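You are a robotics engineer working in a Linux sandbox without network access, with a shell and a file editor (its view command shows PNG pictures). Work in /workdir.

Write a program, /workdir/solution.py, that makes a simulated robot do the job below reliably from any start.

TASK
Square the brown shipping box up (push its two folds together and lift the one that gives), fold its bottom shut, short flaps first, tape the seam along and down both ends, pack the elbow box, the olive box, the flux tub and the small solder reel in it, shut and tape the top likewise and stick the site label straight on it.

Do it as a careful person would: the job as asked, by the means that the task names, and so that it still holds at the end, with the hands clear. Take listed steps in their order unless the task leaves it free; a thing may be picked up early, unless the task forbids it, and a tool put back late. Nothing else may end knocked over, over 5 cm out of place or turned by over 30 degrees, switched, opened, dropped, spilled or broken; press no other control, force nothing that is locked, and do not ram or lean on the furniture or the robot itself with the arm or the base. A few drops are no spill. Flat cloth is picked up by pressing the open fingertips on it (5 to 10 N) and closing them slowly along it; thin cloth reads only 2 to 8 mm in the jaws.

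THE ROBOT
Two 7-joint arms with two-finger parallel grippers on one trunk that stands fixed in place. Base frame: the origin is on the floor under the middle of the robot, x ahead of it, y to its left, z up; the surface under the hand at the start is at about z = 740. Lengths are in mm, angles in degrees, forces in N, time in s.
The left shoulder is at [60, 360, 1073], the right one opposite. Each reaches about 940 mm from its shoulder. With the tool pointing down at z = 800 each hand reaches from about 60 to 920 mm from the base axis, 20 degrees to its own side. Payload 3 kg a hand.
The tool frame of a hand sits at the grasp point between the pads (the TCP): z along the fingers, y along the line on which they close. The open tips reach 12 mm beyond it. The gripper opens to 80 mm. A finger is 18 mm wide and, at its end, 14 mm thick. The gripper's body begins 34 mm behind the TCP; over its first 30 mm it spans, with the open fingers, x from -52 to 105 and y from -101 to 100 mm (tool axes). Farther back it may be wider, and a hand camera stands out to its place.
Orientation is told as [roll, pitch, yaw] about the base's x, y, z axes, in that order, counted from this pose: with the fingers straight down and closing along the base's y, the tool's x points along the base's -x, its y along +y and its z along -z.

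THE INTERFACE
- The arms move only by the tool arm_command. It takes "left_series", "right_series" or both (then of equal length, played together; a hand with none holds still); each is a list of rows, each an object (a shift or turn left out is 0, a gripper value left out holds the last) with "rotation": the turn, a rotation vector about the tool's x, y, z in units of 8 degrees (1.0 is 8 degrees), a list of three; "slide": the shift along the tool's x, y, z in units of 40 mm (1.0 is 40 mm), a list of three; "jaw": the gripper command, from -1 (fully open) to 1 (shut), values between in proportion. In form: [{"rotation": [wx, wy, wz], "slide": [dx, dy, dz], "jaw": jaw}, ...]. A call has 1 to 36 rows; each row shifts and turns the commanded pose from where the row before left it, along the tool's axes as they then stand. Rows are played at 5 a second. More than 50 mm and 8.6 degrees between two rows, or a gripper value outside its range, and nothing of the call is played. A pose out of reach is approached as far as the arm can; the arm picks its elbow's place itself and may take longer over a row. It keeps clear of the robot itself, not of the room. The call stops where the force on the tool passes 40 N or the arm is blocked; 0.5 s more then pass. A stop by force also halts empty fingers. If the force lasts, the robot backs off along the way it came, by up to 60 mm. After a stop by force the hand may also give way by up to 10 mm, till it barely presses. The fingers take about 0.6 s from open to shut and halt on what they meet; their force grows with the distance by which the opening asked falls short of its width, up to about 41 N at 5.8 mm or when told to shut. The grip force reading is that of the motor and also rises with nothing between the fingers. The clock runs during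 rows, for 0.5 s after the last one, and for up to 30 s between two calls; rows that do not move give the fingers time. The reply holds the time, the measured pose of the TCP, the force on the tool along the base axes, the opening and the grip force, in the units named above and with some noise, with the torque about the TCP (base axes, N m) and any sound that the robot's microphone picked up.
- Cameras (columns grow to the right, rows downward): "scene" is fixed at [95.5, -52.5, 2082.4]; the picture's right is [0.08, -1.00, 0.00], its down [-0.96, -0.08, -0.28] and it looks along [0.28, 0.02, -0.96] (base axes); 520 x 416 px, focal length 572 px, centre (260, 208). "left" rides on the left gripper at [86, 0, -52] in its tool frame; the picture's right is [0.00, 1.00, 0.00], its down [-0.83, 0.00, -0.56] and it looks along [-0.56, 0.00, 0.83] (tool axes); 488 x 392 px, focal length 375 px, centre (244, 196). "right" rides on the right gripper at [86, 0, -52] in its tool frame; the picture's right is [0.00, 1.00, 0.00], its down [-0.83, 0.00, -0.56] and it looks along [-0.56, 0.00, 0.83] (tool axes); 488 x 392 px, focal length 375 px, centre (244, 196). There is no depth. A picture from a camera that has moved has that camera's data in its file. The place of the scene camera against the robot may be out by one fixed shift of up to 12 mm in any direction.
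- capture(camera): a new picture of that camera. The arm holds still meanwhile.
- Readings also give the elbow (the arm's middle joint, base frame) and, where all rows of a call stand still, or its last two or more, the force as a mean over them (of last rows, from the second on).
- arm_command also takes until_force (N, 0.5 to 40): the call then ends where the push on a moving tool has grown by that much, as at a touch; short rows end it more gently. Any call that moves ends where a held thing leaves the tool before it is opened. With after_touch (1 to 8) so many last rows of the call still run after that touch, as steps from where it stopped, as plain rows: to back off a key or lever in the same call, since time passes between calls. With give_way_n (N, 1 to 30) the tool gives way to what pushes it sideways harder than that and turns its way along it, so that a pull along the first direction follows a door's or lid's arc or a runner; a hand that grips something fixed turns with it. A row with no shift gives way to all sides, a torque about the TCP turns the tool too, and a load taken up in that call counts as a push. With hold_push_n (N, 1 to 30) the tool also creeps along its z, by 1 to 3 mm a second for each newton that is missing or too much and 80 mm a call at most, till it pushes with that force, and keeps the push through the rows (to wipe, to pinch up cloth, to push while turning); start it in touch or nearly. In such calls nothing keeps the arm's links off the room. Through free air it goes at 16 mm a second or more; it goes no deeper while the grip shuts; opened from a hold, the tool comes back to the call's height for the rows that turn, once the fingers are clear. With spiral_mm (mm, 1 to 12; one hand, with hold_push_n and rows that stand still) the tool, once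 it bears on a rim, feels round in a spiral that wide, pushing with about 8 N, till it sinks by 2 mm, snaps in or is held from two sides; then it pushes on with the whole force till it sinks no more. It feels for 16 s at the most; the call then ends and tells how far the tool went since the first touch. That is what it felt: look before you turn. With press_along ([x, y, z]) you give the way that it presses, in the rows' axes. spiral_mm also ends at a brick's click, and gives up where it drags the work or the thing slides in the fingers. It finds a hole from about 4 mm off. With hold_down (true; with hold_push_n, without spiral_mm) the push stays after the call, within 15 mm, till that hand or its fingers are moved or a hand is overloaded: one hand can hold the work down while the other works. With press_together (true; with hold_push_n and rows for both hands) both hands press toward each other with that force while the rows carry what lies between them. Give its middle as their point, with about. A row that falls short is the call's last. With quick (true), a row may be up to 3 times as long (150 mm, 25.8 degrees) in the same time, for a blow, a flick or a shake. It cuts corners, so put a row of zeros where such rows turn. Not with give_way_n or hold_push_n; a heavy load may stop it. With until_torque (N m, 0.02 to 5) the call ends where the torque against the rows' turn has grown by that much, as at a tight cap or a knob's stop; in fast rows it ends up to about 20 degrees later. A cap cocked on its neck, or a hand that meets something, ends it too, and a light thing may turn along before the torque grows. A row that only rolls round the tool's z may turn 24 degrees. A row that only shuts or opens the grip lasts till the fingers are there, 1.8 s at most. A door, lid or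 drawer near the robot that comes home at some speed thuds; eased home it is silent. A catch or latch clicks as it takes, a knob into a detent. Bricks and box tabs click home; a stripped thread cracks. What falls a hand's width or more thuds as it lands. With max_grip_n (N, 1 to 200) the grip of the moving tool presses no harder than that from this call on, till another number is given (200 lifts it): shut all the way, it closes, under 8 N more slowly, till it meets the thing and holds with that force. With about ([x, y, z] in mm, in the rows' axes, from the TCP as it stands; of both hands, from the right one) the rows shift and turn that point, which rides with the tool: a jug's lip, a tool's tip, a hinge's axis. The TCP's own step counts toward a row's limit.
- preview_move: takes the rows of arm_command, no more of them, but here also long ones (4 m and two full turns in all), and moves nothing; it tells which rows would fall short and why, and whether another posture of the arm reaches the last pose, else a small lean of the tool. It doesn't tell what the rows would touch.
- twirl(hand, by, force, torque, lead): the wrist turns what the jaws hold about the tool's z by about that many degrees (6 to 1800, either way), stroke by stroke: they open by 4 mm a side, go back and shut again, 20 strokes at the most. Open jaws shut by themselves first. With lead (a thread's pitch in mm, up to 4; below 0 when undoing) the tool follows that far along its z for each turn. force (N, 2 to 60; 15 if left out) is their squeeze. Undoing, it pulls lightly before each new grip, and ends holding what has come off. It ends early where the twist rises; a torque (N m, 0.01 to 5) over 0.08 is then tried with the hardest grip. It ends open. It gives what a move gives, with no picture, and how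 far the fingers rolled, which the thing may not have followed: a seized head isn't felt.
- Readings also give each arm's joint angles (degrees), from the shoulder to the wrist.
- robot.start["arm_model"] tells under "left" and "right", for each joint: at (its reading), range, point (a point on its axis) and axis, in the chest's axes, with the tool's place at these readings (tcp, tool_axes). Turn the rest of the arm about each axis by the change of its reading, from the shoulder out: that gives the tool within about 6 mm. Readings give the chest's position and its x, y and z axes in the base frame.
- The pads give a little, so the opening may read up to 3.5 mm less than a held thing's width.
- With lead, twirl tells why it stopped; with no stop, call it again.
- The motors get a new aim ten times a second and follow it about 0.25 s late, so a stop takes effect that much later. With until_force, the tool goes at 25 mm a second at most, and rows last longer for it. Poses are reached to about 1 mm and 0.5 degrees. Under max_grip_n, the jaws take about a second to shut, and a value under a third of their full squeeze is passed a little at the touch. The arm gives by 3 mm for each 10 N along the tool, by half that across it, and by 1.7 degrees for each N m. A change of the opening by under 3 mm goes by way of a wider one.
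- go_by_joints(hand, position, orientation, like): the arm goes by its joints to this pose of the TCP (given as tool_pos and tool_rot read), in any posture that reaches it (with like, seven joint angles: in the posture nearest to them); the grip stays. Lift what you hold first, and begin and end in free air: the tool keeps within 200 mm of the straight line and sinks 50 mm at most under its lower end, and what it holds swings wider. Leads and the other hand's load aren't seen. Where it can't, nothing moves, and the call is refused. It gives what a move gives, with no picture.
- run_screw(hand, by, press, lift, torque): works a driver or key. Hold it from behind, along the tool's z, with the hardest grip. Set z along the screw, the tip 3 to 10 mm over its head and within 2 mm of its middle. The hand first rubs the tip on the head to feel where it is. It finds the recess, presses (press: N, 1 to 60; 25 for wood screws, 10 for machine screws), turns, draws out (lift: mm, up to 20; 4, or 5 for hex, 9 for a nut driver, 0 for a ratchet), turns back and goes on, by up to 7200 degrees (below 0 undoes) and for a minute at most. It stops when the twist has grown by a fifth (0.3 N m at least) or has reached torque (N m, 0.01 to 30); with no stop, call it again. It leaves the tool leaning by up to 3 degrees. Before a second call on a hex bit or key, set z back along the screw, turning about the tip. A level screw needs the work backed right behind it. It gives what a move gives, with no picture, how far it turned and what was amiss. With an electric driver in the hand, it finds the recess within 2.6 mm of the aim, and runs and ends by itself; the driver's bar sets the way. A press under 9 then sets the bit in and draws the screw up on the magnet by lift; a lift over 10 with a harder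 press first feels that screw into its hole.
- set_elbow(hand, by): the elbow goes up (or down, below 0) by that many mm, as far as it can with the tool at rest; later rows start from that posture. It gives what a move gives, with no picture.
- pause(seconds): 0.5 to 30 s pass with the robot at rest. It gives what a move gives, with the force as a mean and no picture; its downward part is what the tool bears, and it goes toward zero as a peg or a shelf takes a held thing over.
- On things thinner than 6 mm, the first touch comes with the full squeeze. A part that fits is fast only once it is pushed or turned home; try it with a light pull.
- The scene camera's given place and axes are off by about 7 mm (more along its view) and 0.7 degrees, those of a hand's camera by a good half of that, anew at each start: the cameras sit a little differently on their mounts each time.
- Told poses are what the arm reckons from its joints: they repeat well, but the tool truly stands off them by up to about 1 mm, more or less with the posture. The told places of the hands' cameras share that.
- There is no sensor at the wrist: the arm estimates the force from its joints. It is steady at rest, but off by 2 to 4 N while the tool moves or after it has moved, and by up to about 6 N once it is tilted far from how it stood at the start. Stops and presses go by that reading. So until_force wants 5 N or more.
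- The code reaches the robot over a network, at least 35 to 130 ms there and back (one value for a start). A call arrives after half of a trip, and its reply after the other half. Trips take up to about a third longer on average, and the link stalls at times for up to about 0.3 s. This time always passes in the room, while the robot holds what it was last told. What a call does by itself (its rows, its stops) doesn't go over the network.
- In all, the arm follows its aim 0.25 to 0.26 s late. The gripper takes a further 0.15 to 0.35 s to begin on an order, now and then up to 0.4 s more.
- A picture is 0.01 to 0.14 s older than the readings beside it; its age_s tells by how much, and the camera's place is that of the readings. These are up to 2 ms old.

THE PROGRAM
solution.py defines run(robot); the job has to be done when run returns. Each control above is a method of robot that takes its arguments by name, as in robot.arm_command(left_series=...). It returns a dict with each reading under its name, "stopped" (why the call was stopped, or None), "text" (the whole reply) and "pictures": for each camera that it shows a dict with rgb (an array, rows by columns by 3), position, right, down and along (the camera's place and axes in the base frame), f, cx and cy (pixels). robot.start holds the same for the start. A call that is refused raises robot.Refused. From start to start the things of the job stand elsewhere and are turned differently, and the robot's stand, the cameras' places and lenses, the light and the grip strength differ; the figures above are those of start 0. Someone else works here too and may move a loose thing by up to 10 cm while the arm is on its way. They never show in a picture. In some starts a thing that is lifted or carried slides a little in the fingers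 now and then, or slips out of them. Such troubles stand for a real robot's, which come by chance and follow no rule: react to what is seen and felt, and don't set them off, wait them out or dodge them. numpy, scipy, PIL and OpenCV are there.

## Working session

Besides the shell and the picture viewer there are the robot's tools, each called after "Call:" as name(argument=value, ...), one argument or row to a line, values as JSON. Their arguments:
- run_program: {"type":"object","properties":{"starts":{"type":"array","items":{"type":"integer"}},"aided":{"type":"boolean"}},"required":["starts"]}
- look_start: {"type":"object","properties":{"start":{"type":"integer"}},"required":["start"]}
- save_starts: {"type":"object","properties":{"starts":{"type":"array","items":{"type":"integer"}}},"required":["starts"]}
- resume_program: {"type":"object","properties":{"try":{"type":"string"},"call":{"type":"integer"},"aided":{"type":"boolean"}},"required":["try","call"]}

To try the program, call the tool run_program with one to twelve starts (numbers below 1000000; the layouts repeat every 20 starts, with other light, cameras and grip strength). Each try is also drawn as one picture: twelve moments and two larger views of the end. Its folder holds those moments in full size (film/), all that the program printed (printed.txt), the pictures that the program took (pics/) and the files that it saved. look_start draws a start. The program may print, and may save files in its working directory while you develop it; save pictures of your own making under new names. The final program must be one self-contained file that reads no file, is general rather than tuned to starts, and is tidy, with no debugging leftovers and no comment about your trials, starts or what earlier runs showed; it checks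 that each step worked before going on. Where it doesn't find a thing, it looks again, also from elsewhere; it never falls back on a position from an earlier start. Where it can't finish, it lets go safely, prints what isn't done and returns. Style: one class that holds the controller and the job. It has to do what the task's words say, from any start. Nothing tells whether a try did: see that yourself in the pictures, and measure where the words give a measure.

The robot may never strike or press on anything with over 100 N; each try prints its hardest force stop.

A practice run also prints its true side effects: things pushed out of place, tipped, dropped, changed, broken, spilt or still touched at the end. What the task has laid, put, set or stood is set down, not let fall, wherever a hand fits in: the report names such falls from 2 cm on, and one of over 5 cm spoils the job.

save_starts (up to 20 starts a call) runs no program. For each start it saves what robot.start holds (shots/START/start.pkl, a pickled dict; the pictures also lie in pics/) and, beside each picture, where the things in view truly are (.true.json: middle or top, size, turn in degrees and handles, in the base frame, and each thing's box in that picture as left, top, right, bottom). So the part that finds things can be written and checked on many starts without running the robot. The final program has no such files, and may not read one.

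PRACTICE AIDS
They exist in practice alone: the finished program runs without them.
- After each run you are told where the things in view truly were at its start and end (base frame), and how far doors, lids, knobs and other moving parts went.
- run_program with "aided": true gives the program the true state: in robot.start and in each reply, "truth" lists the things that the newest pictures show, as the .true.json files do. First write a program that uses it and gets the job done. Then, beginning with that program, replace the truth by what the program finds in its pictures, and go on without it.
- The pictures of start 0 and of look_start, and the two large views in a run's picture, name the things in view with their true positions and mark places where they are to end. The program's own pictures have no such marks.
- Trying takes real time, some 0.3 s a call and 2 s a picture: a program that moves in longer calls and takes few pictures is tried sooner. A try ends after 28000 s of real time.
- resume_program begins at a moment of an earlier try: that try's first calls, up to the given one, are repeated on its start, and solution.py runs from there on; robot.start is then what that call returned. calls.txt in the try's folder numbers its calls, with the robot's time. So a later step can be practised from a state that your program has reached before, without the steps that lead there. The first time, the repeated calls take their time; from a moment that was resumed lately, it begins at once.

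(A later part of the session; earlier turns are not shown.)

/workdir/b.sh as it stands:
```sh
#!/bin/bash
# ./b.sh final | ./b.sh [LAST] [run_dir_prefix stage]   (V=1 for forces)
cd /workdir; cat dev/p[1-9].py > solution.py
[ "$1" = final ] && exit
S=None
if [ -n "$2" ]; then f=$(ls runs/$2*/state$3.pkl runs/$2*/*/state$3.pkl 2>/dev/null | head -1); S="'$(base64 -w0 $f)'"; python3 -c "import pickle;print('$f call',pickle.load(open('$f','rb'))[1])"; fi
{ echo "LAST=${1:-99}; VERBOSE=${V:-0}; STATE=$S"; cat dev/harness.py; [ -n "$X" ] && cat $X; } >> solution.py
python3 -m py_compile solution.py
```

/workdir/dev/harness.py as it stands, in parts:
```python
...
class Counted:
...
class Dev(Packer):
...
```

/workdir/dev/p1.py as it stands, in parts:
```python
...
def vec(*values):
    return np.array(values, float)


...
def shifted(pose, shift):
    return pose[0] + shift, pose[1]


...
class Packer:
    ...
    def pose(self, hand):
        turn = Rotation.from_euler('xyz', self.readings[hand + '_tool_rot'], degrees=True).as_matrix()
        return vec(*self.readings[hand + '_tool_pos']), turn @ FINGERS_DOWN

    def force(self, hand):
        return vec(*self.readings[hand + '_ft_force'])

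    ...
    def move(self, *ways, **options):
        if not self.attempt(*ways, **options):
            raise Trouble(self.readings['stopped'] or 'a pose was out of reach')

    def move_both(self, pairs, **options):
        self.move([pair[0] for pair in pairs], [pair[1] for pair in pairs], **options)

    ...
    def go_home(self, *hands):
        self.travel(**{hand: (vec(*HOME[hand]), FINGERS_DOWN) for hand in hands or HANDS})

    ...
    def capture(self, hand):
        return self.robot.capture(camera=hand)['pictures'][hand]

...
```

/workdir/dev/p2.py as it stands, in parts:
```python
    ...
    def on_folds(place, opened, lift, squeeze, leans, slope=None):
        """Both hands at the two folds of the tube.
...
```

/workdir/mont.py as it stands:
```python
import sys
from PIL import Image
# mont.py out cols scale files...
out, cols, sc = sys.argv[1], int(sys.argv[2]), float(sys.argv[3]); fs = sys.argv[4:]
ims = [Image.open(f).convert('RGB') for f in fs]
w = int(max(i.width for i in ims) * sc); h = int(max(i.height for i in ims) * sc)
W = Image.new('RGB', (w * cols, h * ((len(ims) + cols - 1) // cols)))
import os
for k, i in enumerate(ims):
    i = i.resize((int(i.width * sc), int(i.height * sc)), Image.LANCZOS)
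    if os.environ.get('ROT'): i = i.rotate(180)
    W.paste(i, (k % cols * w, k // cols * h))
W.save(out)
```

```bash
cd /workdir; cat dev/base.py; cat runs/036_start0/calls.txt; cat dev/ik.py | head -80
```

```text
import numpy as np, cv2, math
from scipy.spatial.transform import Rotation as Rot
np.set_printoptions(suppress=True, precision=1, linewidth=200)
R0 = np.diag([-1.0, 1.0, -1.0])
UP = np.array([0, 0, 1.0])
def A(*v): return np.array(v, float)
def unit(v):
    v = np.asarray(v, float); return v / np.linalg.norm(v)
def rpy(r=0, p=0, y=0):
    return Rot.from_euler('xyz', [r, p, y], degrees=True).as_matrix() @ R0
def to_rpy(R):
    return Rot.from_matrix(R @ R0).as_euler('xyz', degrees=True)
def rot(axis, deg):
    return Rot.from_rotvec(unit(axis) * math.radians(deg)).as_matrix()
def frame(z, x):
    z = unit(z); x = unit(np.asarray(x, float) - np.dot(x, z) * z)
    return np.column_stack([x, np.cross(z, x), z])
def ang(Ra, Rb): return math.degrees(Rot.from_matrix(Ra.T @ Rb).magnitude())
def sind(a): return math.sin(math.radians(a))
def cosd(a): return math.cos(math.radians(a))
def jaw_of(gap): return float(np.clip(1 - gap / 40, -1, 1))
class Ctl:
    def __init__(s, robot):
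        s.r = robot; s.last = {}; s.truth = {}; s.quiet = False
        s.note(robot.start); s.cmd = {h: s.pose(h) for h in ('left', 'right')}
    def note(s, rep):
        s.last = {**s.last, **rep}
        for t in rep.get('truth', []) or []:
            s.truth[t['name'].replace('brown shipping ', '')] = t
        return rep
    def pose(s, h):
        return np.array(s.last[h + '_tool_pos'], float), rpy(*s.last[h + '_tool_rot'])
    def F(s, h): return np.array(s.last[h + '_ft_force'])
    def path(s, left=None, right=None, step=45, turn=8, gap=None, tag='', sync=False, pre=False, **kw):
        ways = {h: w for h, w in (('left', left), ('right', right)) if w is not None}
        if sync:
            for h in ways: s.cmd[h] = s.pose(h)
        cur = {h: s.cmd[h] for h in ways}; rows = {h: [] for h in ways}
        for k in range(len(next(iter(ways.values())))):
            n = 1
            for h in ways:
                p, R = ways[h][k][:2]
                n = max(n, math.ceil(np.linalg.norm(p - cur[h][0]) / step), math.ceil(ang(cur[h][1], R) / turn))
            for h in ways:
                (p0, Ra), (p1, Rb) = cur[h], ways[h][k][:2]
                rv = Rot.from_matrix(Ra.T @ Rb).as_rotvec()
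                for i in range(n):
                    R = Ra @ Rot.from_rotvec(rv * i / n).as_matrix()
                    rows[h].append({'slide': [float(x) for x in R.T @ (p1 - p0) / n / 40], 'rotation': [float(x) for x in np.degrees(rv / n) / 8]})
                cur[h] = (np.array(p1, float), Rb)
        if gap is not None:
            for h in ways: rows[h][0]['jaw'] = jaw_of(gap)
        N = len(rows[h])
        if pre:
            print('PRE', s.r.preview_move(**{h + '_series': rows[h][:36] for h in ways})['text'][:600])
        for i in range(0, N, 36):
            rep = s.note(s.r.arm_command(**{h + '_series': rows[h][i:i + 36] for h in ways}, **kw))
            if rep['stopped']: break
        for l in rep['text'].splitlines():
            if not l.startswith(('left', 'right', 'chest', 't:', 'stop')): print('   >>', l[:150])
        for h in ways:
            q, Rq = s.pose(h); e = q - cur[h][0]
            s.cmd[h] = (q, Rq) if rep['stopped'] or np.linalg.norm(e) > 20 else cur[h]
            if tag or np.linalg.norm(e) > 4 or ang(Rq, cur[h][1]) > 2 or rep['stopped']:
                print(tag, h[0], q, 'err', e, round(ang(Rq, cur[h][1]), 1), 'F', s.F(h), 'gap', rep[h + '_finger_gap'], (rep['stopped'] or '')[:70])
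        return rep
    def move(s, h, p, R=None, **kw):
        return s.path(**{h: [(np.array(p, float), s.cmd[h][1] if R is None else R)]}, **kw)
    def grip(s, h, gap, **kw):
        return s.note(s.r.arm_command(**{h + '_series': [{'jaw': jaw_of(gap)}]}, **kw))
    def wait(s, t): return s.note(s.r.pause(seconds=t))
    def cap(s, c):
        rep = s.r.capture(camera=c); s.note(rep)
        return rep['pictures'][c]
    def look(s, h, at, d, dist, up=None):
        d = unit(d); up = A(0, 0, 1) if up is None else up
        dn = unit(up - np.dot(up, d) * d)
        C = np.column_stack([np.cross(dn, d), dn, d])
        T = np.column_stack([A(0, 1, 0), unit([-0.8267, 0, -0.5627]), unit([-0.5627, 0, 0.8267])])
        R = C @ T.T
        s.move(h, np.array(at) - d * dist - R @ A(86, 0, -52), R)
        return s.cap(h)
    def state(s, cams=('scene',), tag=''):
        s.truth = {k: v for k, v in s.truth.items() if 'box ' not in k}
        for c in cams: s.cap(c)
        sh = lambda k: ''.join(w[0] for w in k.split()[1:])
        print(tag, 't', s.last['t'], ' '.join(f"{sh(k)}={v['now']:.0f}" for k, v in sorted(s.truth.items()) if 'now' in v and abs(v['now']) > 0.6), s.truth.get('box inside', {}).get('top'), s.truth.get('box inside', {}).get('yaw'), 'tilt', s.truth.get('box', {}).get('tilt'))
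1 3.6 s arm_command
2 3.7 s capture
3 4.1 s capture
4 6.6 s arm_command
5 6.7 s capture
6 6.9 s capture
7 9.2 s arm_command
8 11.4 s arm_command
9 11.4 s capture
10 16.7 s arm_command
11 18.2 s arm_command
12 19.4 s arm_command
13 21.4 s arm_command
14 29.2 s arm_command
15 31.2 s arm_command
16 39.8 s pause
17 45.2 s arm_command
18 49.0 s arm_command
19 52.9 s arm_command
20 56.9 s arm_command
21 57.0 s capture
22 59.3 s arm_command
23 59.4 s capture
24 64.9 s arm_command
25 66.5 s arm_command
26 67.7 s arm_command
27 68.9 s arm_command
28 73.2 s arm_command
29 74.8 s arm_command
30 77.4 s pause
31 78.6 s arm_command
32 80.5 s arm_command
33 82.2 s arm_command
34 83.2 s arm_command
35 86.3 s go_by_joints
36 87.1 s arm_command
37 89.8 s arm_command
38 94.6 s go_by_joints
39 95.4 s arm_command
40 99.0 s arm_command
41 99.1 s capture
42 103.2 s arm_command
43 104.4 s arm_command
44 108.2 s arm_command
45 118.7 s pause
46 121.1 s arm_command
47 124.8 s arm_command
48 126.5 s arm_command
49 129.1 s arm_command
50 130.8 s arm_command
51 141.4 s pause
52 143.6 s arm_command
53 147.2 s arm_command
54 151.4 s arm_command
55 151.5 s capture
LO = A(-164, -99, -164, 6, -164, -33, -209); HI = A(164, 99, 164, 174, 164, 179, 119)
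def _rz(t):
    c, s, o = np.cos(t), np.sin(t), np.zeros_like(t); return np.stack([c, -s, o, s, c, o, o, o, o + 1], -1).reshape(-1, 3, 3)
def _ry(t):
    c, s, o = np.cos(t), np.sin(t), np.zeros_like(t); return np.stack([c, o, s, o, o + 1, o, -s, o, c], -1).reshape(-1, 3, 3)
def all_ik(h, p, R, step=1.0):
    """every posture (joints, elbow, wrist)"""
    if h == 'left':
        M = np.diag([1, -1, 1.0]); p = M @ p; R = M @ R @ M
    S = A(60, -360, 1073); q7 = np.radians(np.arange(LO[6], HI[6], step))
    R6 = R @ _rz(-q7); W = p - 207 * R[:, 2] + 88 * R6[:, :, 0]; w = W - S
    a, b = math.hypot(316, 82.5), math.hypot(384, 82.5)
    cg = ((w ** 2).sum(1) - a * a - b * b) / (2 * a * b); ok = abs(cg) < 1
    q4 = np.arccos(np.clip(cg, -1, 1)) + math.atan2(82.5, 316) + math.atan2(82.5, 384)
    w4 = _ry(-q4) @ A(82.5, 0, 316) + A(-82.5, 0, 384); w6 = np.einsum('nji,nj->ni', R6, w)
    s5 = -w6[:, 1] / w4[:, 0]; ok &= abs(s5) <= 1; s5 = np.clip(s5, -1, 1); out = []
    for q5 in (np.arcsin(s5), (2 * np.pi - np.arcsin(s5)) % (2 * np.pi) - np.pi):
        q6 = np.arctan2(np.cos(q5) * w4[:, 0], w4[:, 2]) - np.arctan2(w6[:, 0], w6[:, 2]); q6 = (q6 + 1.5) % (2 * np.pi) - 1.5
        R3 = R6 @ _ry(-q6) @ _rz(-q5) @ _ry(-q4); E = S + R3 @ A(82.5, 0, 316)
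        for sg in (1, -1):
            q2 = sg * np.arccos(np.clip(R3[:, 2, 2], -1, 1)); q1 = np.arctan2(sg * R3[:, 1, 2], sg * R3[:, 0, 2]); q3 = np.arctan2(sg * R3[:, 2, 1], -sg * R3[:, 2, 0])
            out.append(np.c_[np.degrees(np.c_[q1, q2, q3, q4, q5, q6, q7]), E, W][ok])
    o = np.vstack(out); m = np.minimum(o[:, :7] - LO, HI - o[:, :7]).min(1)
    o = np.c_[o, m][m > 0]
    if h == 'left': o[:, [8, 11]] *= -1
    return o
def best_path(h, poses, zmin=860, q0=None, jump=22, step=2.0):
    """the continuous posture path with the greatest least margin"""
    prev = None; hist = []
    for k, (p, R) in enumerate(poses):
        o = all_ik(h, p, R, step); o = o[(o[:, 9] > zmin + 20) & (o[:, 12] > zmin)]
        if k == 0 and q0 is not None: o = o[abs(o[:, 3:7] - q0[3:7]).max(1) < 40]
        if not len(o): return -k - 100, None
        sc = o[:, 13]; arg = None
        if prev is not None:
            near = (abs(o[:, None, 3:7] - prev[None, :, 3:7]).max(2) < jump) & (np.linalg.norm(o[:, None, 7:10] - prev[None, :, 7:10], axis=2) < 90)
            M = np.where(near, ps[None], -1); arg = M.argmax(1); sc = np.minimum(sc, M.max(1))
            if sc.max() < 0: return -k, None
        prev, ps = o, sc; hist.append((o, arg))
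    i = ps.argmax(); best = ps[i]; qs = []
    for o, arg in hist[::-1]:
        qs.append(o[i]); i = arg[i] if arg is not None else 0
    return best, np.array(qs[::-1])
def dense(ws, step=40, turn=10):
    out = [ws[0]]
    for (p0, R0_), (p1, R1) in zip(ws, ws[1:]):
        n = max(1, math.ceil(np.linalg.norm(p1 - p0) / step), math.ceil(ang(R0_, R1) / turn)); rv = Rot.from_matrix(R0_.T @ R1).as_rotvec()
        out += [(p0 + (p1 - p0) * i / n, R0_ @ Rot.from_rotvec(rv * i / n).as_matrix()) for i in range(1, n + 1)]
    return out
```

```bash
cd /workdir; python3 mont.py v/m.png 3 0.8 runs/036_start0/film/02_29s.png runs/036_start0/film/03_45s.png runs/036_start0/film/04_59s.png runs/036_start0/film/06_79s.png runs/036_start0/film/07_86s.png runs/036_start0/film/11_152s.png; python3 -c "
from PIL import Image; print(Image.open('v/m.png').size)"
```

```text
(1536, 640)
```

View /workdir/v/m.png

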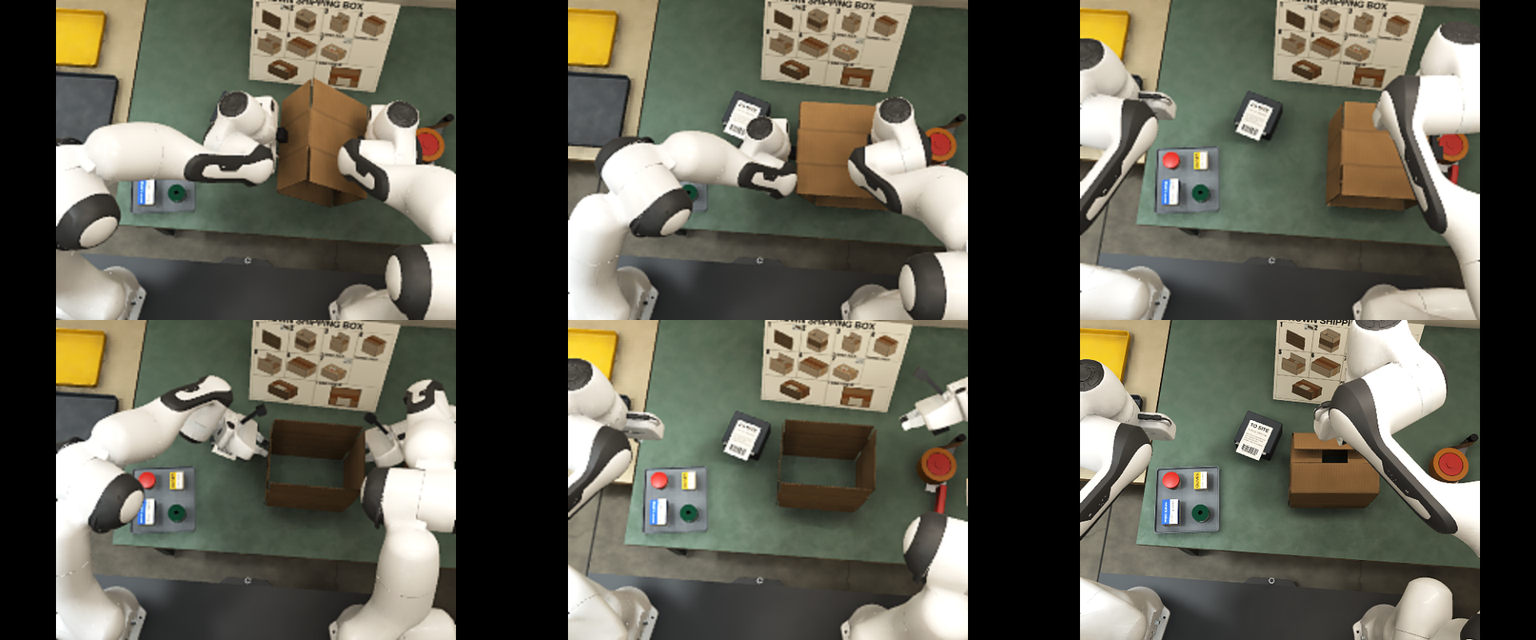

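```bash
cd /workdir; cat > dev/x.py <<'EOF'
def run(robot):
    s = Dev(Counted(robot))
    def st(tag):
        s.capture('scene'); T = s.truth
        print(tag, {k: (v.get('top', v.get('centre')), v.get('now')) for k, v in T.items() if 'box' in k and ('wall' in k or k in ('box', 'box inside'))}, s.pose('left')[0], s.pose('right')[0], s.force('left'), s.force('right'))
    st('a')
    s.move([shifted(s.aim['left'], vec(0, 15, 6))], [shifted(s.aim['right'], vec(0, -30, 6))], step=15, pressing=True); st('b')
    s.move([shifted(s.aim['left'], vec(0, 5, 194))], [shifted(s.aim['right'], vec(0, -10, 54))], step=15, pressing=True); st('c')
    s.go_home('left'); st('d')
EOF
X=dev/x.py V=1 ./b.sh
```

```text
(no output)
```

Call:
resume_program(
  try="036_start0",
  call=17,
  aided=true,
)

```text
start 0: the program ran to its end; ended at 54 s after 7 calls; force stops 0; side effects: none; picture: runs/037_start0/film.png
truly, at the start (base frame, mm): elbow box middle [354.0, 299.0, 764.0], turned 6.0 degrees; brown shipping box inside top [384.0, -153.0, 828.0], turned -73.0 degrees; olive box middle [461.0, 220.0, 760.0], turned 6.0 degrees; flux tub middle [454.0, 310.0, 764.0], turned 6.0 degrees; small solder reel middle [359.0, 209.0, 759.0], turned 6.0 degrees; site label middle [590.0, 61.0, 815.0], turned -108.0 degrees; brown shipping box front top flap middle [517.0, -112.0, 742.0], turned to 0.0 degrees (shut 90.0, open 0.0); brown shipping box left top flap middle [503.0, -80.0, 749.0], turned to 0.0 degrees (shut 90.0, open 0.0); brown shipping box back top flap middle [567.0, -275.0, 752.0], turned to 0.0 degrees (shut 90.0, open 0.0); brown shipping box left wall middle [417.0, -106.0, 749.0], turned to 2.0 degrees (shut 90.0, open 0.0); label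 feeder middle [615.0, 53.0, 777.0], turned -108.0 degrees; brown shipping box back wall middle [477.0, -302.0, 752.0], turned to 178.0 degrees (shut 90.0, open 0.0); order tray middle [404.0, 259.0, 746.0], turned 6.0 degrees; shipping box leaflet middle [854.0, -196.0, 873.0], turned -93.0 degrees; brown shipping box left bottom flap middle [331.0, -133.0, 749.0], turned to 0.0 degrees (shut 90.0, open 0.0); brown shipping box front bottom flap middle [337.0, -167.0, 742.0], turned to 0.0 degrees (shut 90.0, open 0.0)
truly, at the end (base frame, mm): brown shipping box middle [489.0, -305.0, 742.0], turned -90.0 degrees; elbow box middle [354.0, 299.0, 764.0], turned 6.0 degrees; olive box middle [461.0, 220.0, 760.0], turned 6.0 degrees; flux tub middle [454.0, 310.0, 764.0], turned 6.0 degrees; small solder reel middle [359.0, 209.0, 759.0], turned 6.0 degrees; site label middle [590.0, 61.0, 815.0], turned -108.0 degrees; brown shipping box back wall middle [489.0, -327.0, 914.0], turned to 97.5 degrees (shut 90.0, open 0.0); brown shipping box back bottom flap middle [395.0, -328.0, 914.0], turned to 0.0 degrees (shut 90.0, open 0.0); brown shipping box back top flap middle [583.0, -327.0, 914.0], turned to 0.0 degrees (shut 90.0, open 0.0); brown shipping box right wall middle [490.0, -438.0, 828.0], turned to 82.5 degrees (shut 90.0, open 0.0); brown shipping box right bottom flap middle [400.0, -438.0, 828.0], turned to -0.0 degrees (shut 90.0, open 0.0); brown shipping box right top flap middle [580.0, -438.0, 828.0], turned to -0.0 degrees (shut 90.0, open 0.0); brown shipping box left wall middle [489.0, -194.0, 828.0], turned to 82.5 degrees (shut 90.0, open 0.0); brown shipping box left bottom flap middle [399.0, -195.0, 828.0], turned to 0.0 degrees (shut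 90.0, open 0.0); brown shipping box left top flap middle [579.0, -194.0, 828.0], turned to 0.0 degrees (shut 90.0, open 0.0); brown shipping box front top flap middle [583.0, -305.0, 742.0], turned to 0.2 degrees (shut 90.0, open 0.0)
truly, parts that move: brown shipping box front top flap turns from 90 (shut) to 0 (open) degrees: 0 at the start, 0 to 0.2 on the way, 0.2 at the end; brown shipping box left top flap turns from 90 (shut) to 0 (open) degrees: 0 at the start, 0 to 0 on the way, 0 at the end; brown shipping box back top flap turns from 90 (shut) to 0 (open) degrees: 0 at the start, 0 to 0 on the way, 0 at the end; brown shipping box left wall turns from 90 (shut) to 0 (open) degrees: 2 at the start, 2 to 130.5 on the way, 82.5 at the end; brown shipping box back wall turns from 90 (shut) to 0 (open) degrees: 178 at the start, 49.5 to 178 on the way, 97.5 at the end; brown shipping box left bottom flap turns from 90 (shut) to 0 (open) degrees: 0 at the start, 0 to 0 on the way, 0 at the end; brown shipping box front bottom flap turns from 90 (shut) to 0 (open) degrees: 0 at the start, 0 to 0.1 on the way, 0.1 at the end; brown shipping box back bottom flap turns from 90 (shut) to 0 (open) degrees: 0 at the start, 0 to 0 on the way, 0 at the end
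a {'box back wall': ([489.0, -230.0, 902.0], 67.1)} [490.3 -78.  754.2] [ 490.3 -352.8  917. ] [ 1.3 -3.9  4. ] [0.6 1.6 4.8]
[2 run:687] F [ 0.2 -1.1 -1. ] [0.4 2.5 7.5] 50.0 50.0
b {'box left wall': ([488.0, -160.0, 825.0], 105.8), 'box back wall': ([489.0, -259.0, 909.0], 74.2)} [490.2 -60.9 757.8] [ 490.3 -381.6  924.2] [ 0.2 -1.1 -1. ] [0.4 2.5 7.5]
[4 run:688] F [-0.3  0.  -0.2] [1.2 0.8 0.3] 50.0 50.0
c {'box': ([489.0, -305.0, 742.0], None), 'box back wall': ([489.0, -327.0, 914.0], 97.5), 'box left wall': ([489.0, -194.0, 828.0], 82.5)} [490.4 -56.3 951.4] [ 489.5 -393.4  975. ] [-0.3  0.  -0.2] [1.2 0.8 0.3]
d {'box': ([489.0, -305.0, 742.0], None), 'box back wall': ([489.0, -327.0, 914.0], 97.5), 'box left wall': ([489.0, -194.0, 828.0], 82.5)} [ 450.3  300.5 1150.7] [ 489.6 -393.   974.9] [ 1.  -0.9 -1.2] [ 1.4  0.4 -0.8]
```

```bash
cd /workdir; cat > dev/x.py <<'EOF'
def run(robot):
    s = Dev(Counted(robot)); s.lying_place = vec(490, -216.2, 0)
    def st(tag):
        s.capture('scene'); T = s.truth
        print(tag, {k[4:]: (v.get('top', v.get('centre'))[1:], v.get('now')) for k, v in T.items() if 'box' in k and ('wall' in k or k in ('box',))}, s.pose('left')[0][1:], s.pose('right')[0][1:], s.force('left'), s.force('right'))
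    st('a')
    for angle, slope, *leans in ((130, 44, 41, 0), (125, 38, 42, -6), (120, 32, 43, -12), (116, 25, 40, -17), (112, 18, 38, -22), (108, 9, 33, -24), (105, 0, 28, -26), (95, 0, 22, -20), (85, 0, 15, -10)):
        s.move_both([s.on_folds(s.lying_place, angle, 1, 2, leans, slope)], step=10); st((angle, slope))
EOF
X=dev/x.py V=0 ./b.sh
```

```text
(no output)
```

Call:
resume_program(
  try="036_start0",
  call=16,
  aided=true,
)

```text
start 0: the program crashed; ended at 51 s after 18 calls; force stops 1, the hardest at 40 N; side effects: order box back is still touched; picture: runs/038_start0/film.png
truly, at the start (base frame, mm): elbow box middle [354.0, 299.0, 764.0], turned 6.0 degrees; brown shipping box inside top [384.0, -153.0, 828.0], turned -73.0 degrees; olive box middle [461.0, 220.0, 760.0], turned 6.0 degrees; flux tub middle [454.0, 310.0, 764.0], turned 6.0 degrees; small solder reel middle [359.0, 209.0, 759.0], turned 6.0 degrees; site label middle [590.0, 61.0, 815.0], turned -108.0 degrees; brown shipping box front top flap middle [517.0, -112.0, 742.0], turned to 0.0 degrees (shut 90.0, open 0.0); brown shipping box left top flap middle [503.0, -80.0, 749.0], turned to 0.0 degrees (shut 90.0, open 0.0); brown shipping box back top flap middle [567.0, -275.0, 752.0], turned to 0.0 degrees (shut 90.0, open 0.0); brown shipping box left wall middle [417.0, -106.0, 749.0], turned to 2.0 degrees (shut 90.0, open 0.0); label feeder middle [615.0, 53.0, 777.0], turned -108.0 degrees; brown shipping box back wall middle [477.0, -302.0, 752.0], turned to 178.0 degrees (shut 90.0, open 0.0); order tray middle [404.0, 259.0, 746.0], turned 6.0 degrees; shipping box leaflet middle [854.0, -196.0, 873.0], turned -93.0 degrees; brown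 shipping box left bottom flap middle [331.0, -133.0, 749.0], turned to 0.0 degrees (shut 90.0, open 0.0); brown shipping box front bottom flap middle [337.0, -167.0, 742.0], turned to 0.0 degrees (shut 90.0, open 0.0)
truly, at the end (base frame, mm): olive box middle [461.0, 220.0, 760.0], turned 6.0 degrees; small solder reel middle [359.0, 209.0, 759.0], turned 6.0 degrees; site label middle [590.0, 61.0, 815.0], turned -108.0 degrees; brown shipping box right wall middle [493.0, -387.0, 823.0], turned to 112.8 degrees (shut 90.0, open 0.0); brown shipping box back wall middle [491.0, -232.0, 902.0], turned to 67.2 degrees (shut 90.0, open 0.0); brown shipping box left bottom flap middle [399.0, -145.0, 821.0], turned to 0.0 degrees (shut 90.0, open 0.0); brown shipping box left top flap middle [579.0, -142.0, 821.0], turned to 0.0 degrees (shut 90.0, open 0.0); brown shipping box right bottom flap middle [404.0, -388.0, 823.0], turned to -0.0 degrees (shut 90.0, open 0.0); brown shipping box right top flap middle [583.0, -385.0, 823.0], turned to -0.0 degrees (shut 90.0, open 0.0); brown shipping box back bottom flap middle [397.0, -234.0, 902.0], turned to 0.0 degrees (shut 90.0, open 0.0); brown shipping box back top flap middle [585.0, -230.0, 902.0], turned to 0.0 degrees (shut 90.0, open 0.0); label feeder middle [615.0, 53.0, 777.0], turned -108.0 degrees; brown shipping box front bottom flap middle [398.0, -300.0, 742.0], turned to 0.1 degrees (shut 90.0, open 0.0); brown shipping box front top flap middle [586.0, -297.0, 742.0], turned to 0.2 degrees (shut 90.0, open 0.0); red tape gun middle [523.0, -551.0, 769.0], turned -9.0 degrees; order tray middle [404.0, 259.0, 746.0], turned 6.0 degrees
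truly, parts that move: brown shipping box front top flap turns from 90 (shut) to 0 (open) degrees: 0 at the start, 0 to 0.2 on the way, 0.2 at the end; brown shipping box left top flap turns from 90 (shut) to 0 (open) degrees: 0 at the start, 0 to 0 on the way, 0 at the end; brown shipping box back top flap turns from 90 (shut) to 0 (open) degrees: 0 at the start, 0 to 0 on the way, 0 at the end; brown shipping box left wall turns from 90 (shut) to 0 (open) degrees: 2 at the start, 2 to 131.5 on the way, 125.2 at the end; brown shipping box back wall turns from 90 (shut) to 0 (open) degrees: 178 at the start, 48.5 to 178 on the way, 67.2 at the end; brown shipping box left bottom flap turns from 90 (shut) to 0 (open) degrees: 0 at the start, 0 to 0 on the way, 0 at the end; brown shipping box front bottom flap turns from 90 (shut) to 0 (open) degrees: 0 at the start, 0 to 0.1 on the way, 0.1 at the end; brown shipping box back bottom flap turns from 90 (shut) to 0 (open) degrees: 0 at the start, 0 to 0 on the way, 0 at the end
 ([-129.0, 999.0], 130.5), 'back wall': ([-224.0, 999.0], 49.5)} [-107.8  916.7] [-318.5  911. ] [1.4 5.2 2.1] [ 0.8 -1.6  4. ]
(130, 44) {'': ([-207.0, 826.0], None), 'left wall': ([-127.0, 997.0], 131.5), 'back wall': ([-220.0, 998.0], 48.5)} [-108.   914.4] [-318.1  909.1] [1.7 8.5 6. ] [ 1.  -1.8  5.4]
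(125, 38) {'': ([-215.0, 815.0], None), 'left wall': ([-118.0, 976.0], 128.7), 'back wall': ([-215.0, 988.0], 51.3)} [-105.5  892.2] [-326.4  907.8] [2.1 2.9 0. ] [ 0.2 -1.4  3.7]
(120, 32) {'': ([-214.0, 806.0], None), 'left wall': ([-112.0, 957.0], 122.5), 'back wall': ([-215.0, 979.0], 57.5)} [-97.8 872.9] [-333.   911.1] [ 2.1  1.7 -1.8] [-0.2 -2.2  2.1]
(116, 25) {'left wall': ([-106.0, 930.0], 117.9), 'back wall': ([-213.0, 966.0], 62.1)} [-94.7 847. ] [-334.1  912.1] [ 0.4  0.1 -0.5] [-0.5 -2.6  1.3]
(112, 18) {'left wall': ([-107.0, 904.0], 117.3), 'back wall': ([-210.0, 951.0], 62.7)} [-94.1 822.1] [-336.   913.4] [ 1.   1.6 -0.4] [ 1.  -1.5  0. ]
(108, 9) {'left wall': ([-114.0, 862.0], 119.7), 'back wall': ([-205.0, 925.0], 60.3)} [-96.9 784.7] [-332.1  912.6] [-0.5  0.4 -0.6] [ 1.4 -2.2  0. ]
(105, 0) {'back wall': ([-202.0, 899.0], 54.8)} [-103.4  755.1] [-325.1  909.7] [-1.3  6.4 12. ] [ 1.1 -4.2 -0.2]
(95, 0) {'back wall': ([-225.0, 900.0], 65.3)} [-100.9  754.6] [-339.1  916. ] [ -2.9 -13.8  18.4] [1.2 1.6 2.3]
[18 run:688] STOP stopped in row 3 (left hand): the force on the tool passed its limit at 40 N (the readings are from after the  [488.3 -92.9 754.7] [ 491.  -342.8  918.3]
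Traceback (most recent call last):
  File "solution.py", line 688, in run
    s.move_both([s.on_folds(s.lying_place, angle, 1, 2, leans, slope)], step=10); st((angle, slope))
    ~~~~~~~~~~~^^^^^^^^^^^^^^^^^^^^^^^^^^^^^^^^^^^^^^^^^^^^^^^^^^^^^^^^^^^^^^^^^
  File "solution.py", line 221, in move_both
    self.move([pair[0] for pair in pairs], [pair[1] for pair in pairs], **options)
    ~~~~~~~~~^^^^^^^^^^^^^^^^^^^^^^^^^^^^^^^^^^^^^^^^^^^^^^^^^^^^^^^^^^^^^^^^^^^^^
  File "solution.py", line 218, in move
    raise Trouble(self.readings['stopped'] or 'a pose was out of reach')
<run_path>.Trouble: stopped in row 3 (left hand): the force on the tool passed its limit at 40 N (the readings are from after the stop); the commanded pose is now the measured one
```

```bash
cd /workdir; for r in 028 030 034; do echo "--- $r"; sed -n '/^def run/,$p' runs/${r}_start9/solution.py; cat runs/${r}_start9/printed.txt | cut -c1-170 | head -40; done; cat dev/caps.py; cat dev/layouts.py | head -30
```

```text
--- 028
def run(robot):
    c = Ctl(robot)
    def rep(tag): c.state(('left', 'right'), tag=f'{tag} ro {roller(c)} {c.F("left")} {c.F("right")} {c.last["right_finger_gap"]} {c.truth.get("box", {}).get("centre")} {c.truth.get("box", {}).get("yaw")}')
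    c.path(left=[hold(50), hold(20), hold(-9)], step=12)
    g = 0
    c.path(right=[(A(540, -450, 1200), rpy(0, 0, 90)), gp(-190, 0, g), gp(-150, -45, g)], tag='by'); rep('by')
    c.path(right=[gp(-125, -45, g)], until_force=5); rep('touch')
    s = roller(c)[0]
    for d in (5, 10, 14):
        c.path(right=[gp(s + d, -45, g)]); c.wait(.5); rep(d)
    c.path(right=[gp(s + d, -30, g)], step=8); rep('up')
    c.path(right=[gp(s + d, -15, g)], step=8); rep('up')
    c.path(right=[gp(s - 30, -15, g), gp(s - 30, 120, g)], step=20); rep('off')
    c.look('right', C - T * 124 - UP * 20, [0.0, 0.8, -0.6], 400, up=A(1,0,0)) if 0 else None
    c.cap('scene')
 l [430.5 -34.9 943.4] err [ 0.7 -0.8  6.9] 0.5 F [-2.8 -2.1 25.6] gap 79.2 
by r [ 455.8 -301.4 1162. ] err [-0.8  0.6  1.1] 0.4 F [ 0.9 -0.1 -4.1] gap 21.8 
by ro [-149.4  -43.9   -1.5] [-2.8 -2.1 23.9] [ 0.9 -0.1 -4.1] 21.8 [352.0, -128.0, 876.0] -84.0 t 286.8 bbf=90 bw=90 fbf=90 ftf=1 lbf=90 lw=90 rbf=90 None None tilt 90
 r [ 454.  -281.2 1161.6] err [-0.2 -4.1  0.7] 1.0 F [ 0.3 -2.4 -3.8] gap 21.8 stopped in row 1 (right hand): the force on the tool changed by as muc
touch ro [-133.9  -44.8   -1.1] [-5.5 -0.8  8.7] [ 0.3 -2.4 -3.8] 21.8 [352.0, -128.0, 876.0] -84.0 t 288.7 bbf=87 bw=90 fbf=87 ftf=1 lbf=90 lw=90 rbf=90 [439.0, -118.0, 
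   >> heard: rip
5 ro [-132.7  -45.1    0. ] [-4.4 -1.4  8.2] [ 0.5 -4.5 -3.5] 21.8 [352.0, -128.0, 876.0] -84.0 t 290.6 bbf=87 btf=1 bw=90 fbf=87 lbf=90 lw=90 rbf=90 [439.0, -118.0, 921.
10 ro [-129.3  -44.9   -0.6] [-4.3 -0.5  8.4] [ 1.3 -5.7 -4.3] 21.8 [352.0, -128.0, 876.0] -84.0 t 292.6 bbf=87 btf=1 bw=90 fbf=87 lbf=90 lw=90 rbf=90 [439.0, -118.0, 921
14 ro [-126.3  -45.3   -0.2] [-4.2 -0.2  8.3] [ 3.  -5.7 -4. ] 22.2 [352.0, -128.0, 876.0] -84.0 t 294.5 bbf=87 btf=1 bw=90 fbf=87 lbf=90 lw=90 rbf=90 [439.0, -118.0, 921
   >> heard: rip
up ro [-125.6  -30.5   -1.1] [-4.   1.1  8.1] [ 0.4 -4.4 -5.4] 22.2 [352.0, -127.0, 877.0] -84.0 t 295.6 bbf=87 btf=1 bw=91 fbf=87 lbf=90 lw=89 rbf=90 [439.0, -118.0, 921
   >> heard: rip
up ro [-125.5  -15.5   -0.7] [-4.5  1.1  8.9] [ 2.7 -4.7 -5.5] 22.2 [352.0, -127.0, 877.0] -84.0 t 296.7 bbf=87 btf=1 bw=91 fbf=87 lbf=90 lw=89 rbf=90 [439.0, -118.0, 921
   >> heard: snap
off ro [-161.1  120.9    0.2] [-4.3 -1.1  7.7] [ 1.2 -0.1 -4. ] 21.8 [353.0, -128.0, 876.0] -84.0 t 299.4 bbf=87 btf=1 bw=91 fbf=88 lbf=90 lw=89 rbf=90 [439.0, -118.0, 92
--- 030
def run(robot):
    c = Ctl(robot)
    def rep(tag): c.state(('left', 'right'), tag=f'{tag} ro {roller(c)} {c.F("left")} {c.F("right")} {c.last["right_finger_gap"]} {c.truth.get("box", {}).get("centre")} {c.truth.get("box", {}).get("yaw")}')
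    def sh(P, d): return P[0] + d, P[1]
    def js(h): print('   ', h, c.last[h + '_joint angles'], c.last[h + '_elbow'])
    H = lambda h: hold(h, 50, 42, 122)
    c.path(left=[hold(130, 0, 20, 60), H(110), H(70)], tag='in'); c.path(left=[H(20), H(-7)], step=12, tag='hold'); js('left'); rep('hold')
    c.path(left=[H(70), sh(H(70), -v * 90)], step=25, tag='out'); js('left')
    c.path(right=[gp(180, 85, -20), gp(-170, 85, -20), gp(-160, -45, 0)], tag='by'); js('right')
    c.path(left=[H(70)], tag='in'); c.path(left=[H(20), H(-7)], step=12, tag='hold'); js('left'); rep('hold')
    s = -124
    c.path(right=[gp(-140, -45, 0)]); c.path(right=[gp(s, -45, 0)], step=6); rep('press')
    c.path(right=[gp(s, -5, 0)], step=8); rep('up')
    c.path(right=[gp(-120, 5, 0), gp(-105, 7, -5)], step=5); rep('corner')
    c.path(left=[H(25), sh(H(25), -v * 100)], step=20); rep('free')
    c.path(right=[gp(0, 7, -7)], step=10); rep('top')
    c.path(right=[gp(100, 7, -20)], step=10); rep('top')
in l [ 441.1 -170.7 1014.9] err [-0.6 -0.6 -0.5] 0.2 F [-0.4  0.6 -0.8] gap 79.9 
hold l [ 442.  -171.   943.4] err [ 0.3 -0.9  5. ] 0.4 F [ 1.2  0.7 12.3] gap 79.9 
    left [29.4, 41.7, 45.7, 93.0, -68.1, 86.6, -46.6] [252.0, 184.0, 1270.0]
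hold ro [ 433.1 -144.6  120.8] [ 1.2  0.7 12.3] [ 0.9 -0.5 -3.5] 21.8 [347.0, -128.0, 876.0] -84.0 t 286.1 bbf=90 btf=-1 bw=91 fbf=90 ftf=4 lbf=90 lw=89 rbf=90 [433.0, -1
out l [ 352.2 -179.1 1014.7] err [ 0.1 -0.4 -0.7] 0.2 F [-0.5  1.  -1.5] gap 79.9 
    left [31.3, 33.0, 51.9, 96.6, -60.0, 93.3, -44.7] [210.1, 193.1, 1310.2]
by r [ 421.6   37.8 1212.6] err [  3.1 -35.1  51.7] 8.3 F [ 0.5  0.1 -3.7] gap 21.8 
    right [18.8, -9.9, 25.0, 109.6, 9.9, 73.0, 35.9] [67.0, -320.9, 1396.9]
in l [ 441.3 -171.2 1015.8] err [-0.4 -1.1  0.4] 0.1 F [-0.4  1.  -0.4] gap 79.9 
hold l [ 442.8 -170.6  943.1] err [ 1.1 -0.5  4.7] 0.4 F [ 0.4  0.6 10.9] gap 79.5 
    left [54.7, 32.7, 11.8, 94.7, -50.2, 73.2, -53.0] [184.0, 155.1, 1294.9]
hold ro [-163.7    5.1   -0.8] [ 0.4  0.6 10.9] [ 1.2 -0.1 -4. ] 21.8 [346.0, -127.0, 876.0] -84.0 t 296.6 bbf=90 btf=-1 bw=91 fbf=90 ftf=4 lbf=90 lw=89 rbf=90 [432.0, -1
 r [ 420.1   50.4 1168.8] err [-0.3 -2.6  7.9] 1.5 F [ 1.  -0.1 -4.1] gap 21.8 
 r [ 422.    35.4 1168.8] err [ 0.1 -1.7  7.9] 2.6 F [-0.3  2.4 -4.7] gap 21.8 
press ro [-134.8  -38.3   -0. ] [ 2.  -2.9  6.8] [-0.3  2.4 -4.7] 21.8 [345.0, -127.0, 876.0] -84.0 t 301.5 bbf=90 bw=91 fbf=90 ftf=3 lbf=90 lw=89 rbf=90 [432.0, -119.0, 
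 r [ 422.4   33.9 1208.8] err [ 0.5 -3.2  7.9] 1.8 F [-0.7  0.9 -3.1] gap 21.8 
up ro [-129.5    2.    -0.7] [ 1.9 -1.9  8.5] [-0.7  0.9 -3.1] 21.8 [345.0, -127.0, 876.0] -84.0 t 303.2 bbf=90 bw=91 fbf=90 ftf=3 lbf=90 lw=89 rbf=90 [431.0, -119.0, 921
 r [ 425.9   -9.1 1221.5] err [-0.2 -3.3  6.8] 1.0 F [ 1.7  0.8 -3.9] gap 21.8 
corner ro [-106.6   13.6   -0.9] [-0.1 -0.6  8.5] [ 1.7  0.8 -3.9] 21.8 [345.0, -127.0, 876.0] -84.0 t 306.1 bbf=90 bw=91 fbf=90 ftf=3 lbf=90 lw=89 rbf=90 [431.0, -119.0,
   >> heard: rip
free ro [-105.6   14.5    0.2] [ 0.9  0.5 -0.4] [ 1.7 -0.7 -0.7] 21.8 [345.0, -127.0, 876.0] -84.0 t 308.2 bbf=87 bw=91 fbf=87 ftf=3 lbf=90 lw=89 rbf=90 [432.0, -118.0, 9
   >> heard: rip, rip
 r [ 437.2 -123.2 1222.1] err [ 0.1 -3.2  7.2] 1.6 F [0.5 2.6 6.3] gap 21.8 
top ro [-4.5 14.3 -0.1] [-0.1  0.6  0. ] [0.5 2.6 6.3] 21.8 [345.0, -127.0, 876.0] -84.0 t 311.3 bbf=87 bw=91 fbf=87 ftf=3 lbf=90 lw=89 rbf=90 rw=89 [432.0, -118.0, 921.0
   >> heard: rip, rip, rip
 r [ 452.  -285.6 1211.6] err [-0.6 -4.   3.9] 2.5 F [0.8 2.1 5.6] gap 21.8 
top ro [92.2 13.9  0.1] [-1.8  0.4 -0.7] [0.8 2.1 5.6] 21.8 [346.0, -127.0, 876.0] -84.0 t 315.4 bbf=87 bw=91 fbf=87 ftf=3 lbf=90 lw=89 rbf=90 rw=89 [432.0, -118.0, 921.0
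--- 034
def run(robot):
    global C
    C = A(433, -118, 930.5)
    c = Ctl(robot)
    def rep(tag): c.state(('left', 'right'), tag=f'{tag} ro {roller(c)} {c.F("left")} {c.F("right")} {c.last["right_wrist_torque"]} {c.last["right_finger_gap"]} {c.truth.get("box", {}).get("centre")} {c.truth.get("box", {}).get("yaw")}')
    def js(h): print('   ', h, c.last[h + '_joint angles'], c.last[h + '_elbow'])
    def H(h, t=30, d=85):
        R = frame(u * sind(t) - UP * cosd(t), -u)
        return C - u * d + UP * h - R @ A(9, 0, 12), R
    p = c.cmd['left']
    c.path(left=[(p[0] - u * 130, p[1]), H(30)], tag='in'); c.path(left=[H(-7)], step=12, tag='hold'); js('left'); rep('hold')
    c.cmd['right'] = c.cmd['right'][0] + A(0, 0, -3), c.cmd['right'][1]
    c.path(right=[gp(105, 3, -52)], step=20, turn=5); rep('lean')
    c.path(right=[gp(128, 3, -52), gp(136, -5, -52), gp(128, -14, -52), gp(122, -15, -52)], step=6); rep('corner')
    c.path(right=[gp(120, -35, -52)], step=6); rep('down')
    c.path(right=[gp(120, -52, -52)], step=6); rep('down'); js('right')
    for g in (-47, -42, -37):
        c.path(right=[gp(124, -54, g)], step=6, turn=3); rep(g)
    c.path(right=[gp(200, -52, -37)], step=10); rep('off')
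    c.path(right=[gp(400, 0, -20)], left=[H(100)])
    c.look('left', C + T * 124 - UP * 20, [0.3, 0.6, -1], 220, up=A(0, 1, 0))
in l [425.1 -35.3 974.7] err [ 0.1 -0.1 -0.7] 0.2 F [-2.2  1.   0.1] gap 79.9 
hold l [425.8 -34.8 945.4] err [0.8 0.4 7. ] 0.5 F [-2.5  2.  19.5] gap 79.9 
    left [40.9, 4.3, 7.1, 139.2, 57.2, 20.5, -88.6] [133.0, 284.0, 1381.8]
hold ro [94.8 13.5  5.8] [-2.5  2.  19.5] [1.  0.5 6. ] [0.67, -0.29, -0.17] 21.8 [347.0, -127.0, 876.0] -84.0 t 320.5 bbf=87 bw=91 fbf=87 ftf=2 lbf=90 lw=89 rbf=90 [434.
   >> heard: rip
 r [ 461.7 -419.  1133.3] err [ 0.8 -0.9  3.9] 0.7 F [ 0.6 -0.5  1.5] gap 22.2 
lean ro [107.3   5.5  -1.7] [-2.   2.6 14.5] [ 0.6 -0.5  1.5] [0.44, -0.24, -0.09] 22.2 [347.0, -127.0, 876.0] -84.0 t 322.8 bbf=90 bw=91 fbf=90 ftf=2 lbf=90 lw=89 rbf=90
   >> heard: rip
 r [ 463.5 -437.3 1115.5] err [ 1.  -2.2  4.1] 2.4 F [ 0.7 -4.7 -3.7] gap 22.2 
corner ro [132.7 -19.   -0.3] [-3.9  2.3 13.2] [ 0.7 -4.7 -3.7] [-1.11, -0.38, -0.07] 22.2 [348.0, -127.0, 876.0] -84.0 t 325.6 bbf=90 bw=91 fbf=90 ftf=2 lbf=90 lw=89 rbf
 r [ 463.3 -435.9 1095.6] err [ 1.  -2.8  4.2] 2.6 F [ 1.8 -4.7 -2.8] gap 22.2 
down ro [132.  -39.5  -0.4] [-3.9  2.4 13. ] [ 1.8 -4.7 -2.8] [-1.47, -0.23, 0.04] 22.2 [348.0, -127.0, 876.0] -84.0 t 327.1 bbf=90 bw=91 fbf=90 ftf=2 lbf=90 lw=89 rbf=90
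 r [ 463.9 -436.3 1078.3] err [ 1.6 -3.2  3.9] 2.4 F [ 1.5 -4.5 -2.4] gap 22.2 
down ro [131.8 -56.2   0.2] [-4.   2.5 13.8] [ 1.5 -4.5 -2.4] [-1.23, -0.28, 0.04] 22.2 [348.0, -127.0, 876.0] -84.0 t 328.4 bbf=90 bw=91 fbf=90 ftf=2 lbf=90 lw=89 rbf=90
    right [65.1, -79.9, -75.4, 133.6, -24.9, 79.1, 12.5] [3.0, -673.0, 1148.9]
 r [ 462.4 -421.3 1092.2] err [ 1.4 -2.   3.5] 1.5 F [ 0.6 -1.7 -5.3] gap 22.2 
-47 ro [131.4 -54.9  -0.9] [-2.7  1.8 12.7] [ 0.6 -1.7 -5.3] [-0.74, -0.26, -0.31] 22.2 [348.0, -127.0, 876.0] -84.0 t 329.9 bbf=90 bw=91 fbf=90 ftf=2 lbf=90 lw=89 rbf=90
   >> heard: snap
 r [ 461.  -402.5 1106.7] err [ 1.8 -2.3  3.2] 1.6 F [ 1.8 -3.8 -4.1] gap 22.2 
-42 ro [132.5 -54.9  -1. ] [-2.9  2.2 13.9] [ 1.8 -3.8 -4.1] [-0.9, -0.24, -0.06] 22.2 [348.0, -127.0, 876.0] -84.0 t 331.6 bbf=90 bw=91 fbf=90 ftf=2 lbf=90 lw=89 rbf=90 
 r [ 459.2 -382.8 1120.1] err [ 2.  -2.9  3.6] 1.8 F [ 1.6 -6.6 -1.8] gap 22.2 
-37 ro [134.7 -54.7   0.3] [-2.4  3.7 14.7] [ 1.6 -6.6 -1.8] [-0.98, -0.25, -0.27] 22.2 [348.0, -127.0, 876.0] -84.0 t 333.5 bbf=90 bw=91 fbf=90 ftf=2 lbf=90 lw=89 rbf=90
 r [ 466.2 -455.8 1122.9] err [ 1.7 -0.2  4.4] 1.5 F [ 0.7  0.1 -4. ] gap 22.2 
off ro [206.3 -51.   -0.8] [-1.7  3.7 14.8] [ 0.7  0.1 -4. ] [-0.45, -0.04, -0.09] 22.2 [348.0, -127.0, 876.0] -84.0 t 335.8 bbf=90 bw=91 fbf=90 ftf=2 lbf=90 lw=89 rbf=90
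 r [ 478.5 -578.2 1209. ] err [2.1 0.6 8.3] 1.3 F [ 0.4  0.2 -4.6] gap 22.2 
import sys; sys.path.insert(0,'/workdir/dev')
from base import *
exec(open('/workdir/dev/ik.py').read())
def seg(a,b,r,n): return [np.r_[a+(b-a)*t, r] for t in np.linspace(0,1,n)]
HAND=np.array([(0,y,-62,30) for y in (-72,-36,0,36,72)]+[(-35,0,-62,20),(55,0,-60,22),(86,0,-52,24),(0,0,-110,45),(0,0,-160,50),(0,0,-207,52)]+[(0,y,z,11) for y in (-47,47) for z in (2,-18)],float)
def spheres(h,p,R,o,side=1):
    S=A(60,360 if h=='left' else -360,1073); E,W=o[7:10],o[10:13]
    x6=unit(p-207*R[:,2]-W); a6=np.cross(x6,R[:,2]); f=unit(W-E)
    a4=unit(np.cross(E-S,W-E))
    s=seg(S,E,62,5)+seg(E-a4*55,E+a4*55,60,3)+seg(E,E+f*190,58,4)+seg(E+f*190,W+side*a6*75,42,5)+seg(W,W+side*a6*75,52,2)
    return np.vstack([s,np.c_[HAND[:,:3]@R.T+p,HAND[:,3]]])
GUN=np.array([(x,-17,0,19) for x in range(-140,-20,25)]+[(33+32*cosd(a),9+32*sind(a),z,24) for a in range(0,360,45) for z in (-8,8)]+[(x,y,z,15) for x,y in ((141,-50),(100,-45),(110,-20),(60,-45)) for z in (-16,16)],float)
def dist(a,b,arg=False):
    d=np.linalg.norm(a[:,None,:3]-b[None,:,:3],axis=2)-a[:,None,3]-b[None,:,3]
    return (d.min(),np.unravel_index(d.argmin(),d.shape)) if arg else d.min()
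def gunpose(C,T,s,h,gam,om,flip):
    GT=np.column_stack([A(-cosd(om),0,sind(om)),A(0,1,0),A(-sind(om),0,-cosd(om))])
    if flip: GT=np.diag([-1,-1,1.])@GT
    gx=-UP*cosd(gam)+T*sind(gam); gy=-T*cosd(gam)-UP*sind(gam); G=np.column_stack([gx,gy,np.cross(gx,gy)])
    o=C+T*s+UP*h-G@A(141,-50,0)
    return o+G@A(-133,-17,0), G@GT.T, np.c_[GUN[:,:3]@G.T+o,GUN[:,3]]
def holdpose(C,u,h,d,t,az):
    v=np.cross(UP,u); w=u*cosd(az)+v*sind(az); R=frame(w*sind(t)-UP*cosd(t),UP)
    return C+u*d+UP*h-R@A(-9,0,12),R
if __name__=='__main__':
    for (pl,Rl,ql,pr,qr) in [(A(431.9,-174.7,988.3),None,A(-2.7,27.5,59.1,119.8,-87.8,26.6,-98.1),A(420.6,48.2,1167.5),A(20.2,-2.5,29.4,107.3,0.8,72.8,43.9))]:
        u=A(sind(5.5),-cosd(5.5),0); C=A(438,-119.5,930.5)
        _,Rl=holdpose(C,u,0,55,40,45); _,Rr,g=gunpose(C,u,-160,-39,0,92,0)
        ol=all_ik('left',pl,Rl); ol=ol[np.linalg.norm(ol[:,7:10]-A(247,298,1334),axis=1).argmin()]
        orr=all_ik('right',pr,Rr); orr=orr[np.linalg.norm(orr[:,7:10]-A(100,-302,1392),axis=1).argmin()]
        print(ol,orr)
        for sl in (1,-1):
            print(sl,dist(spheres('left',pl,Rl,ol,sl),spheres('right',pr,Rr,orr),True),dist(spheres('left',pl,Rl,ol,sl),g,True))
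import json, numpy as np, cv2
W=np.full((4*330,5*400,3),255,np.uint8)
for i in range(20):
    th={}
    for c in ['scene','left','right']:
        for t in json.load(open(f'shots/{i}/pics/000_{c}.true.json'))['things']: th[t['name']]=t
    ox,oy=i%5*400,i//5*330
    P=lambda p:(int(ox+160-p[1]/3.2),int(oy+330-(p[0]-50)/3.2))
    def rect(c,s,yaw,col):
        a=np.radians(yaw);e=np.array([np.cos(a),np.sin(a)]);f=np.array([-e[1],e[0]]);c=np.array(c[:2])
        cv2.polylines(W,[np.array([P(c+e*s[0]/2*p+f*s[1]/2*q) for p,q in [(1,1),(1,-1),(-1,-1),(-1,1)]])],True,col,1)
    for n,t in th.items():
        if 'size' in t and 'brown' not in n: rect(t['centre'],t['size'],t['yaw'],(0,0,255) if 'gun' in n else (0,0,0))
    t=th['brown shipping box inside'];a=np.radians(t['yaw']);e=np.array([np.cos(a),np.sin(a)]);f=np.array([-e[1],e[0]])
    c=np.array(t['top'][:2])+f*45+e*85
    rect(c,(410,272),t['yaw'],(0,120,200))
    for y in (360,-360): cv2.circle(W,P((60,y)),4,(255,0,0),-1)
    cv2.putText(W,str(i),(ox+5,oy+20),0,0.6,(0,0,0))
    cv2.line(W,P((300,500)),P((300,-700)),(200,200,200))
    print(i,c.round(),t['yaw'],end=' | ')
cv2.imwrite('v/a.png',W)
```

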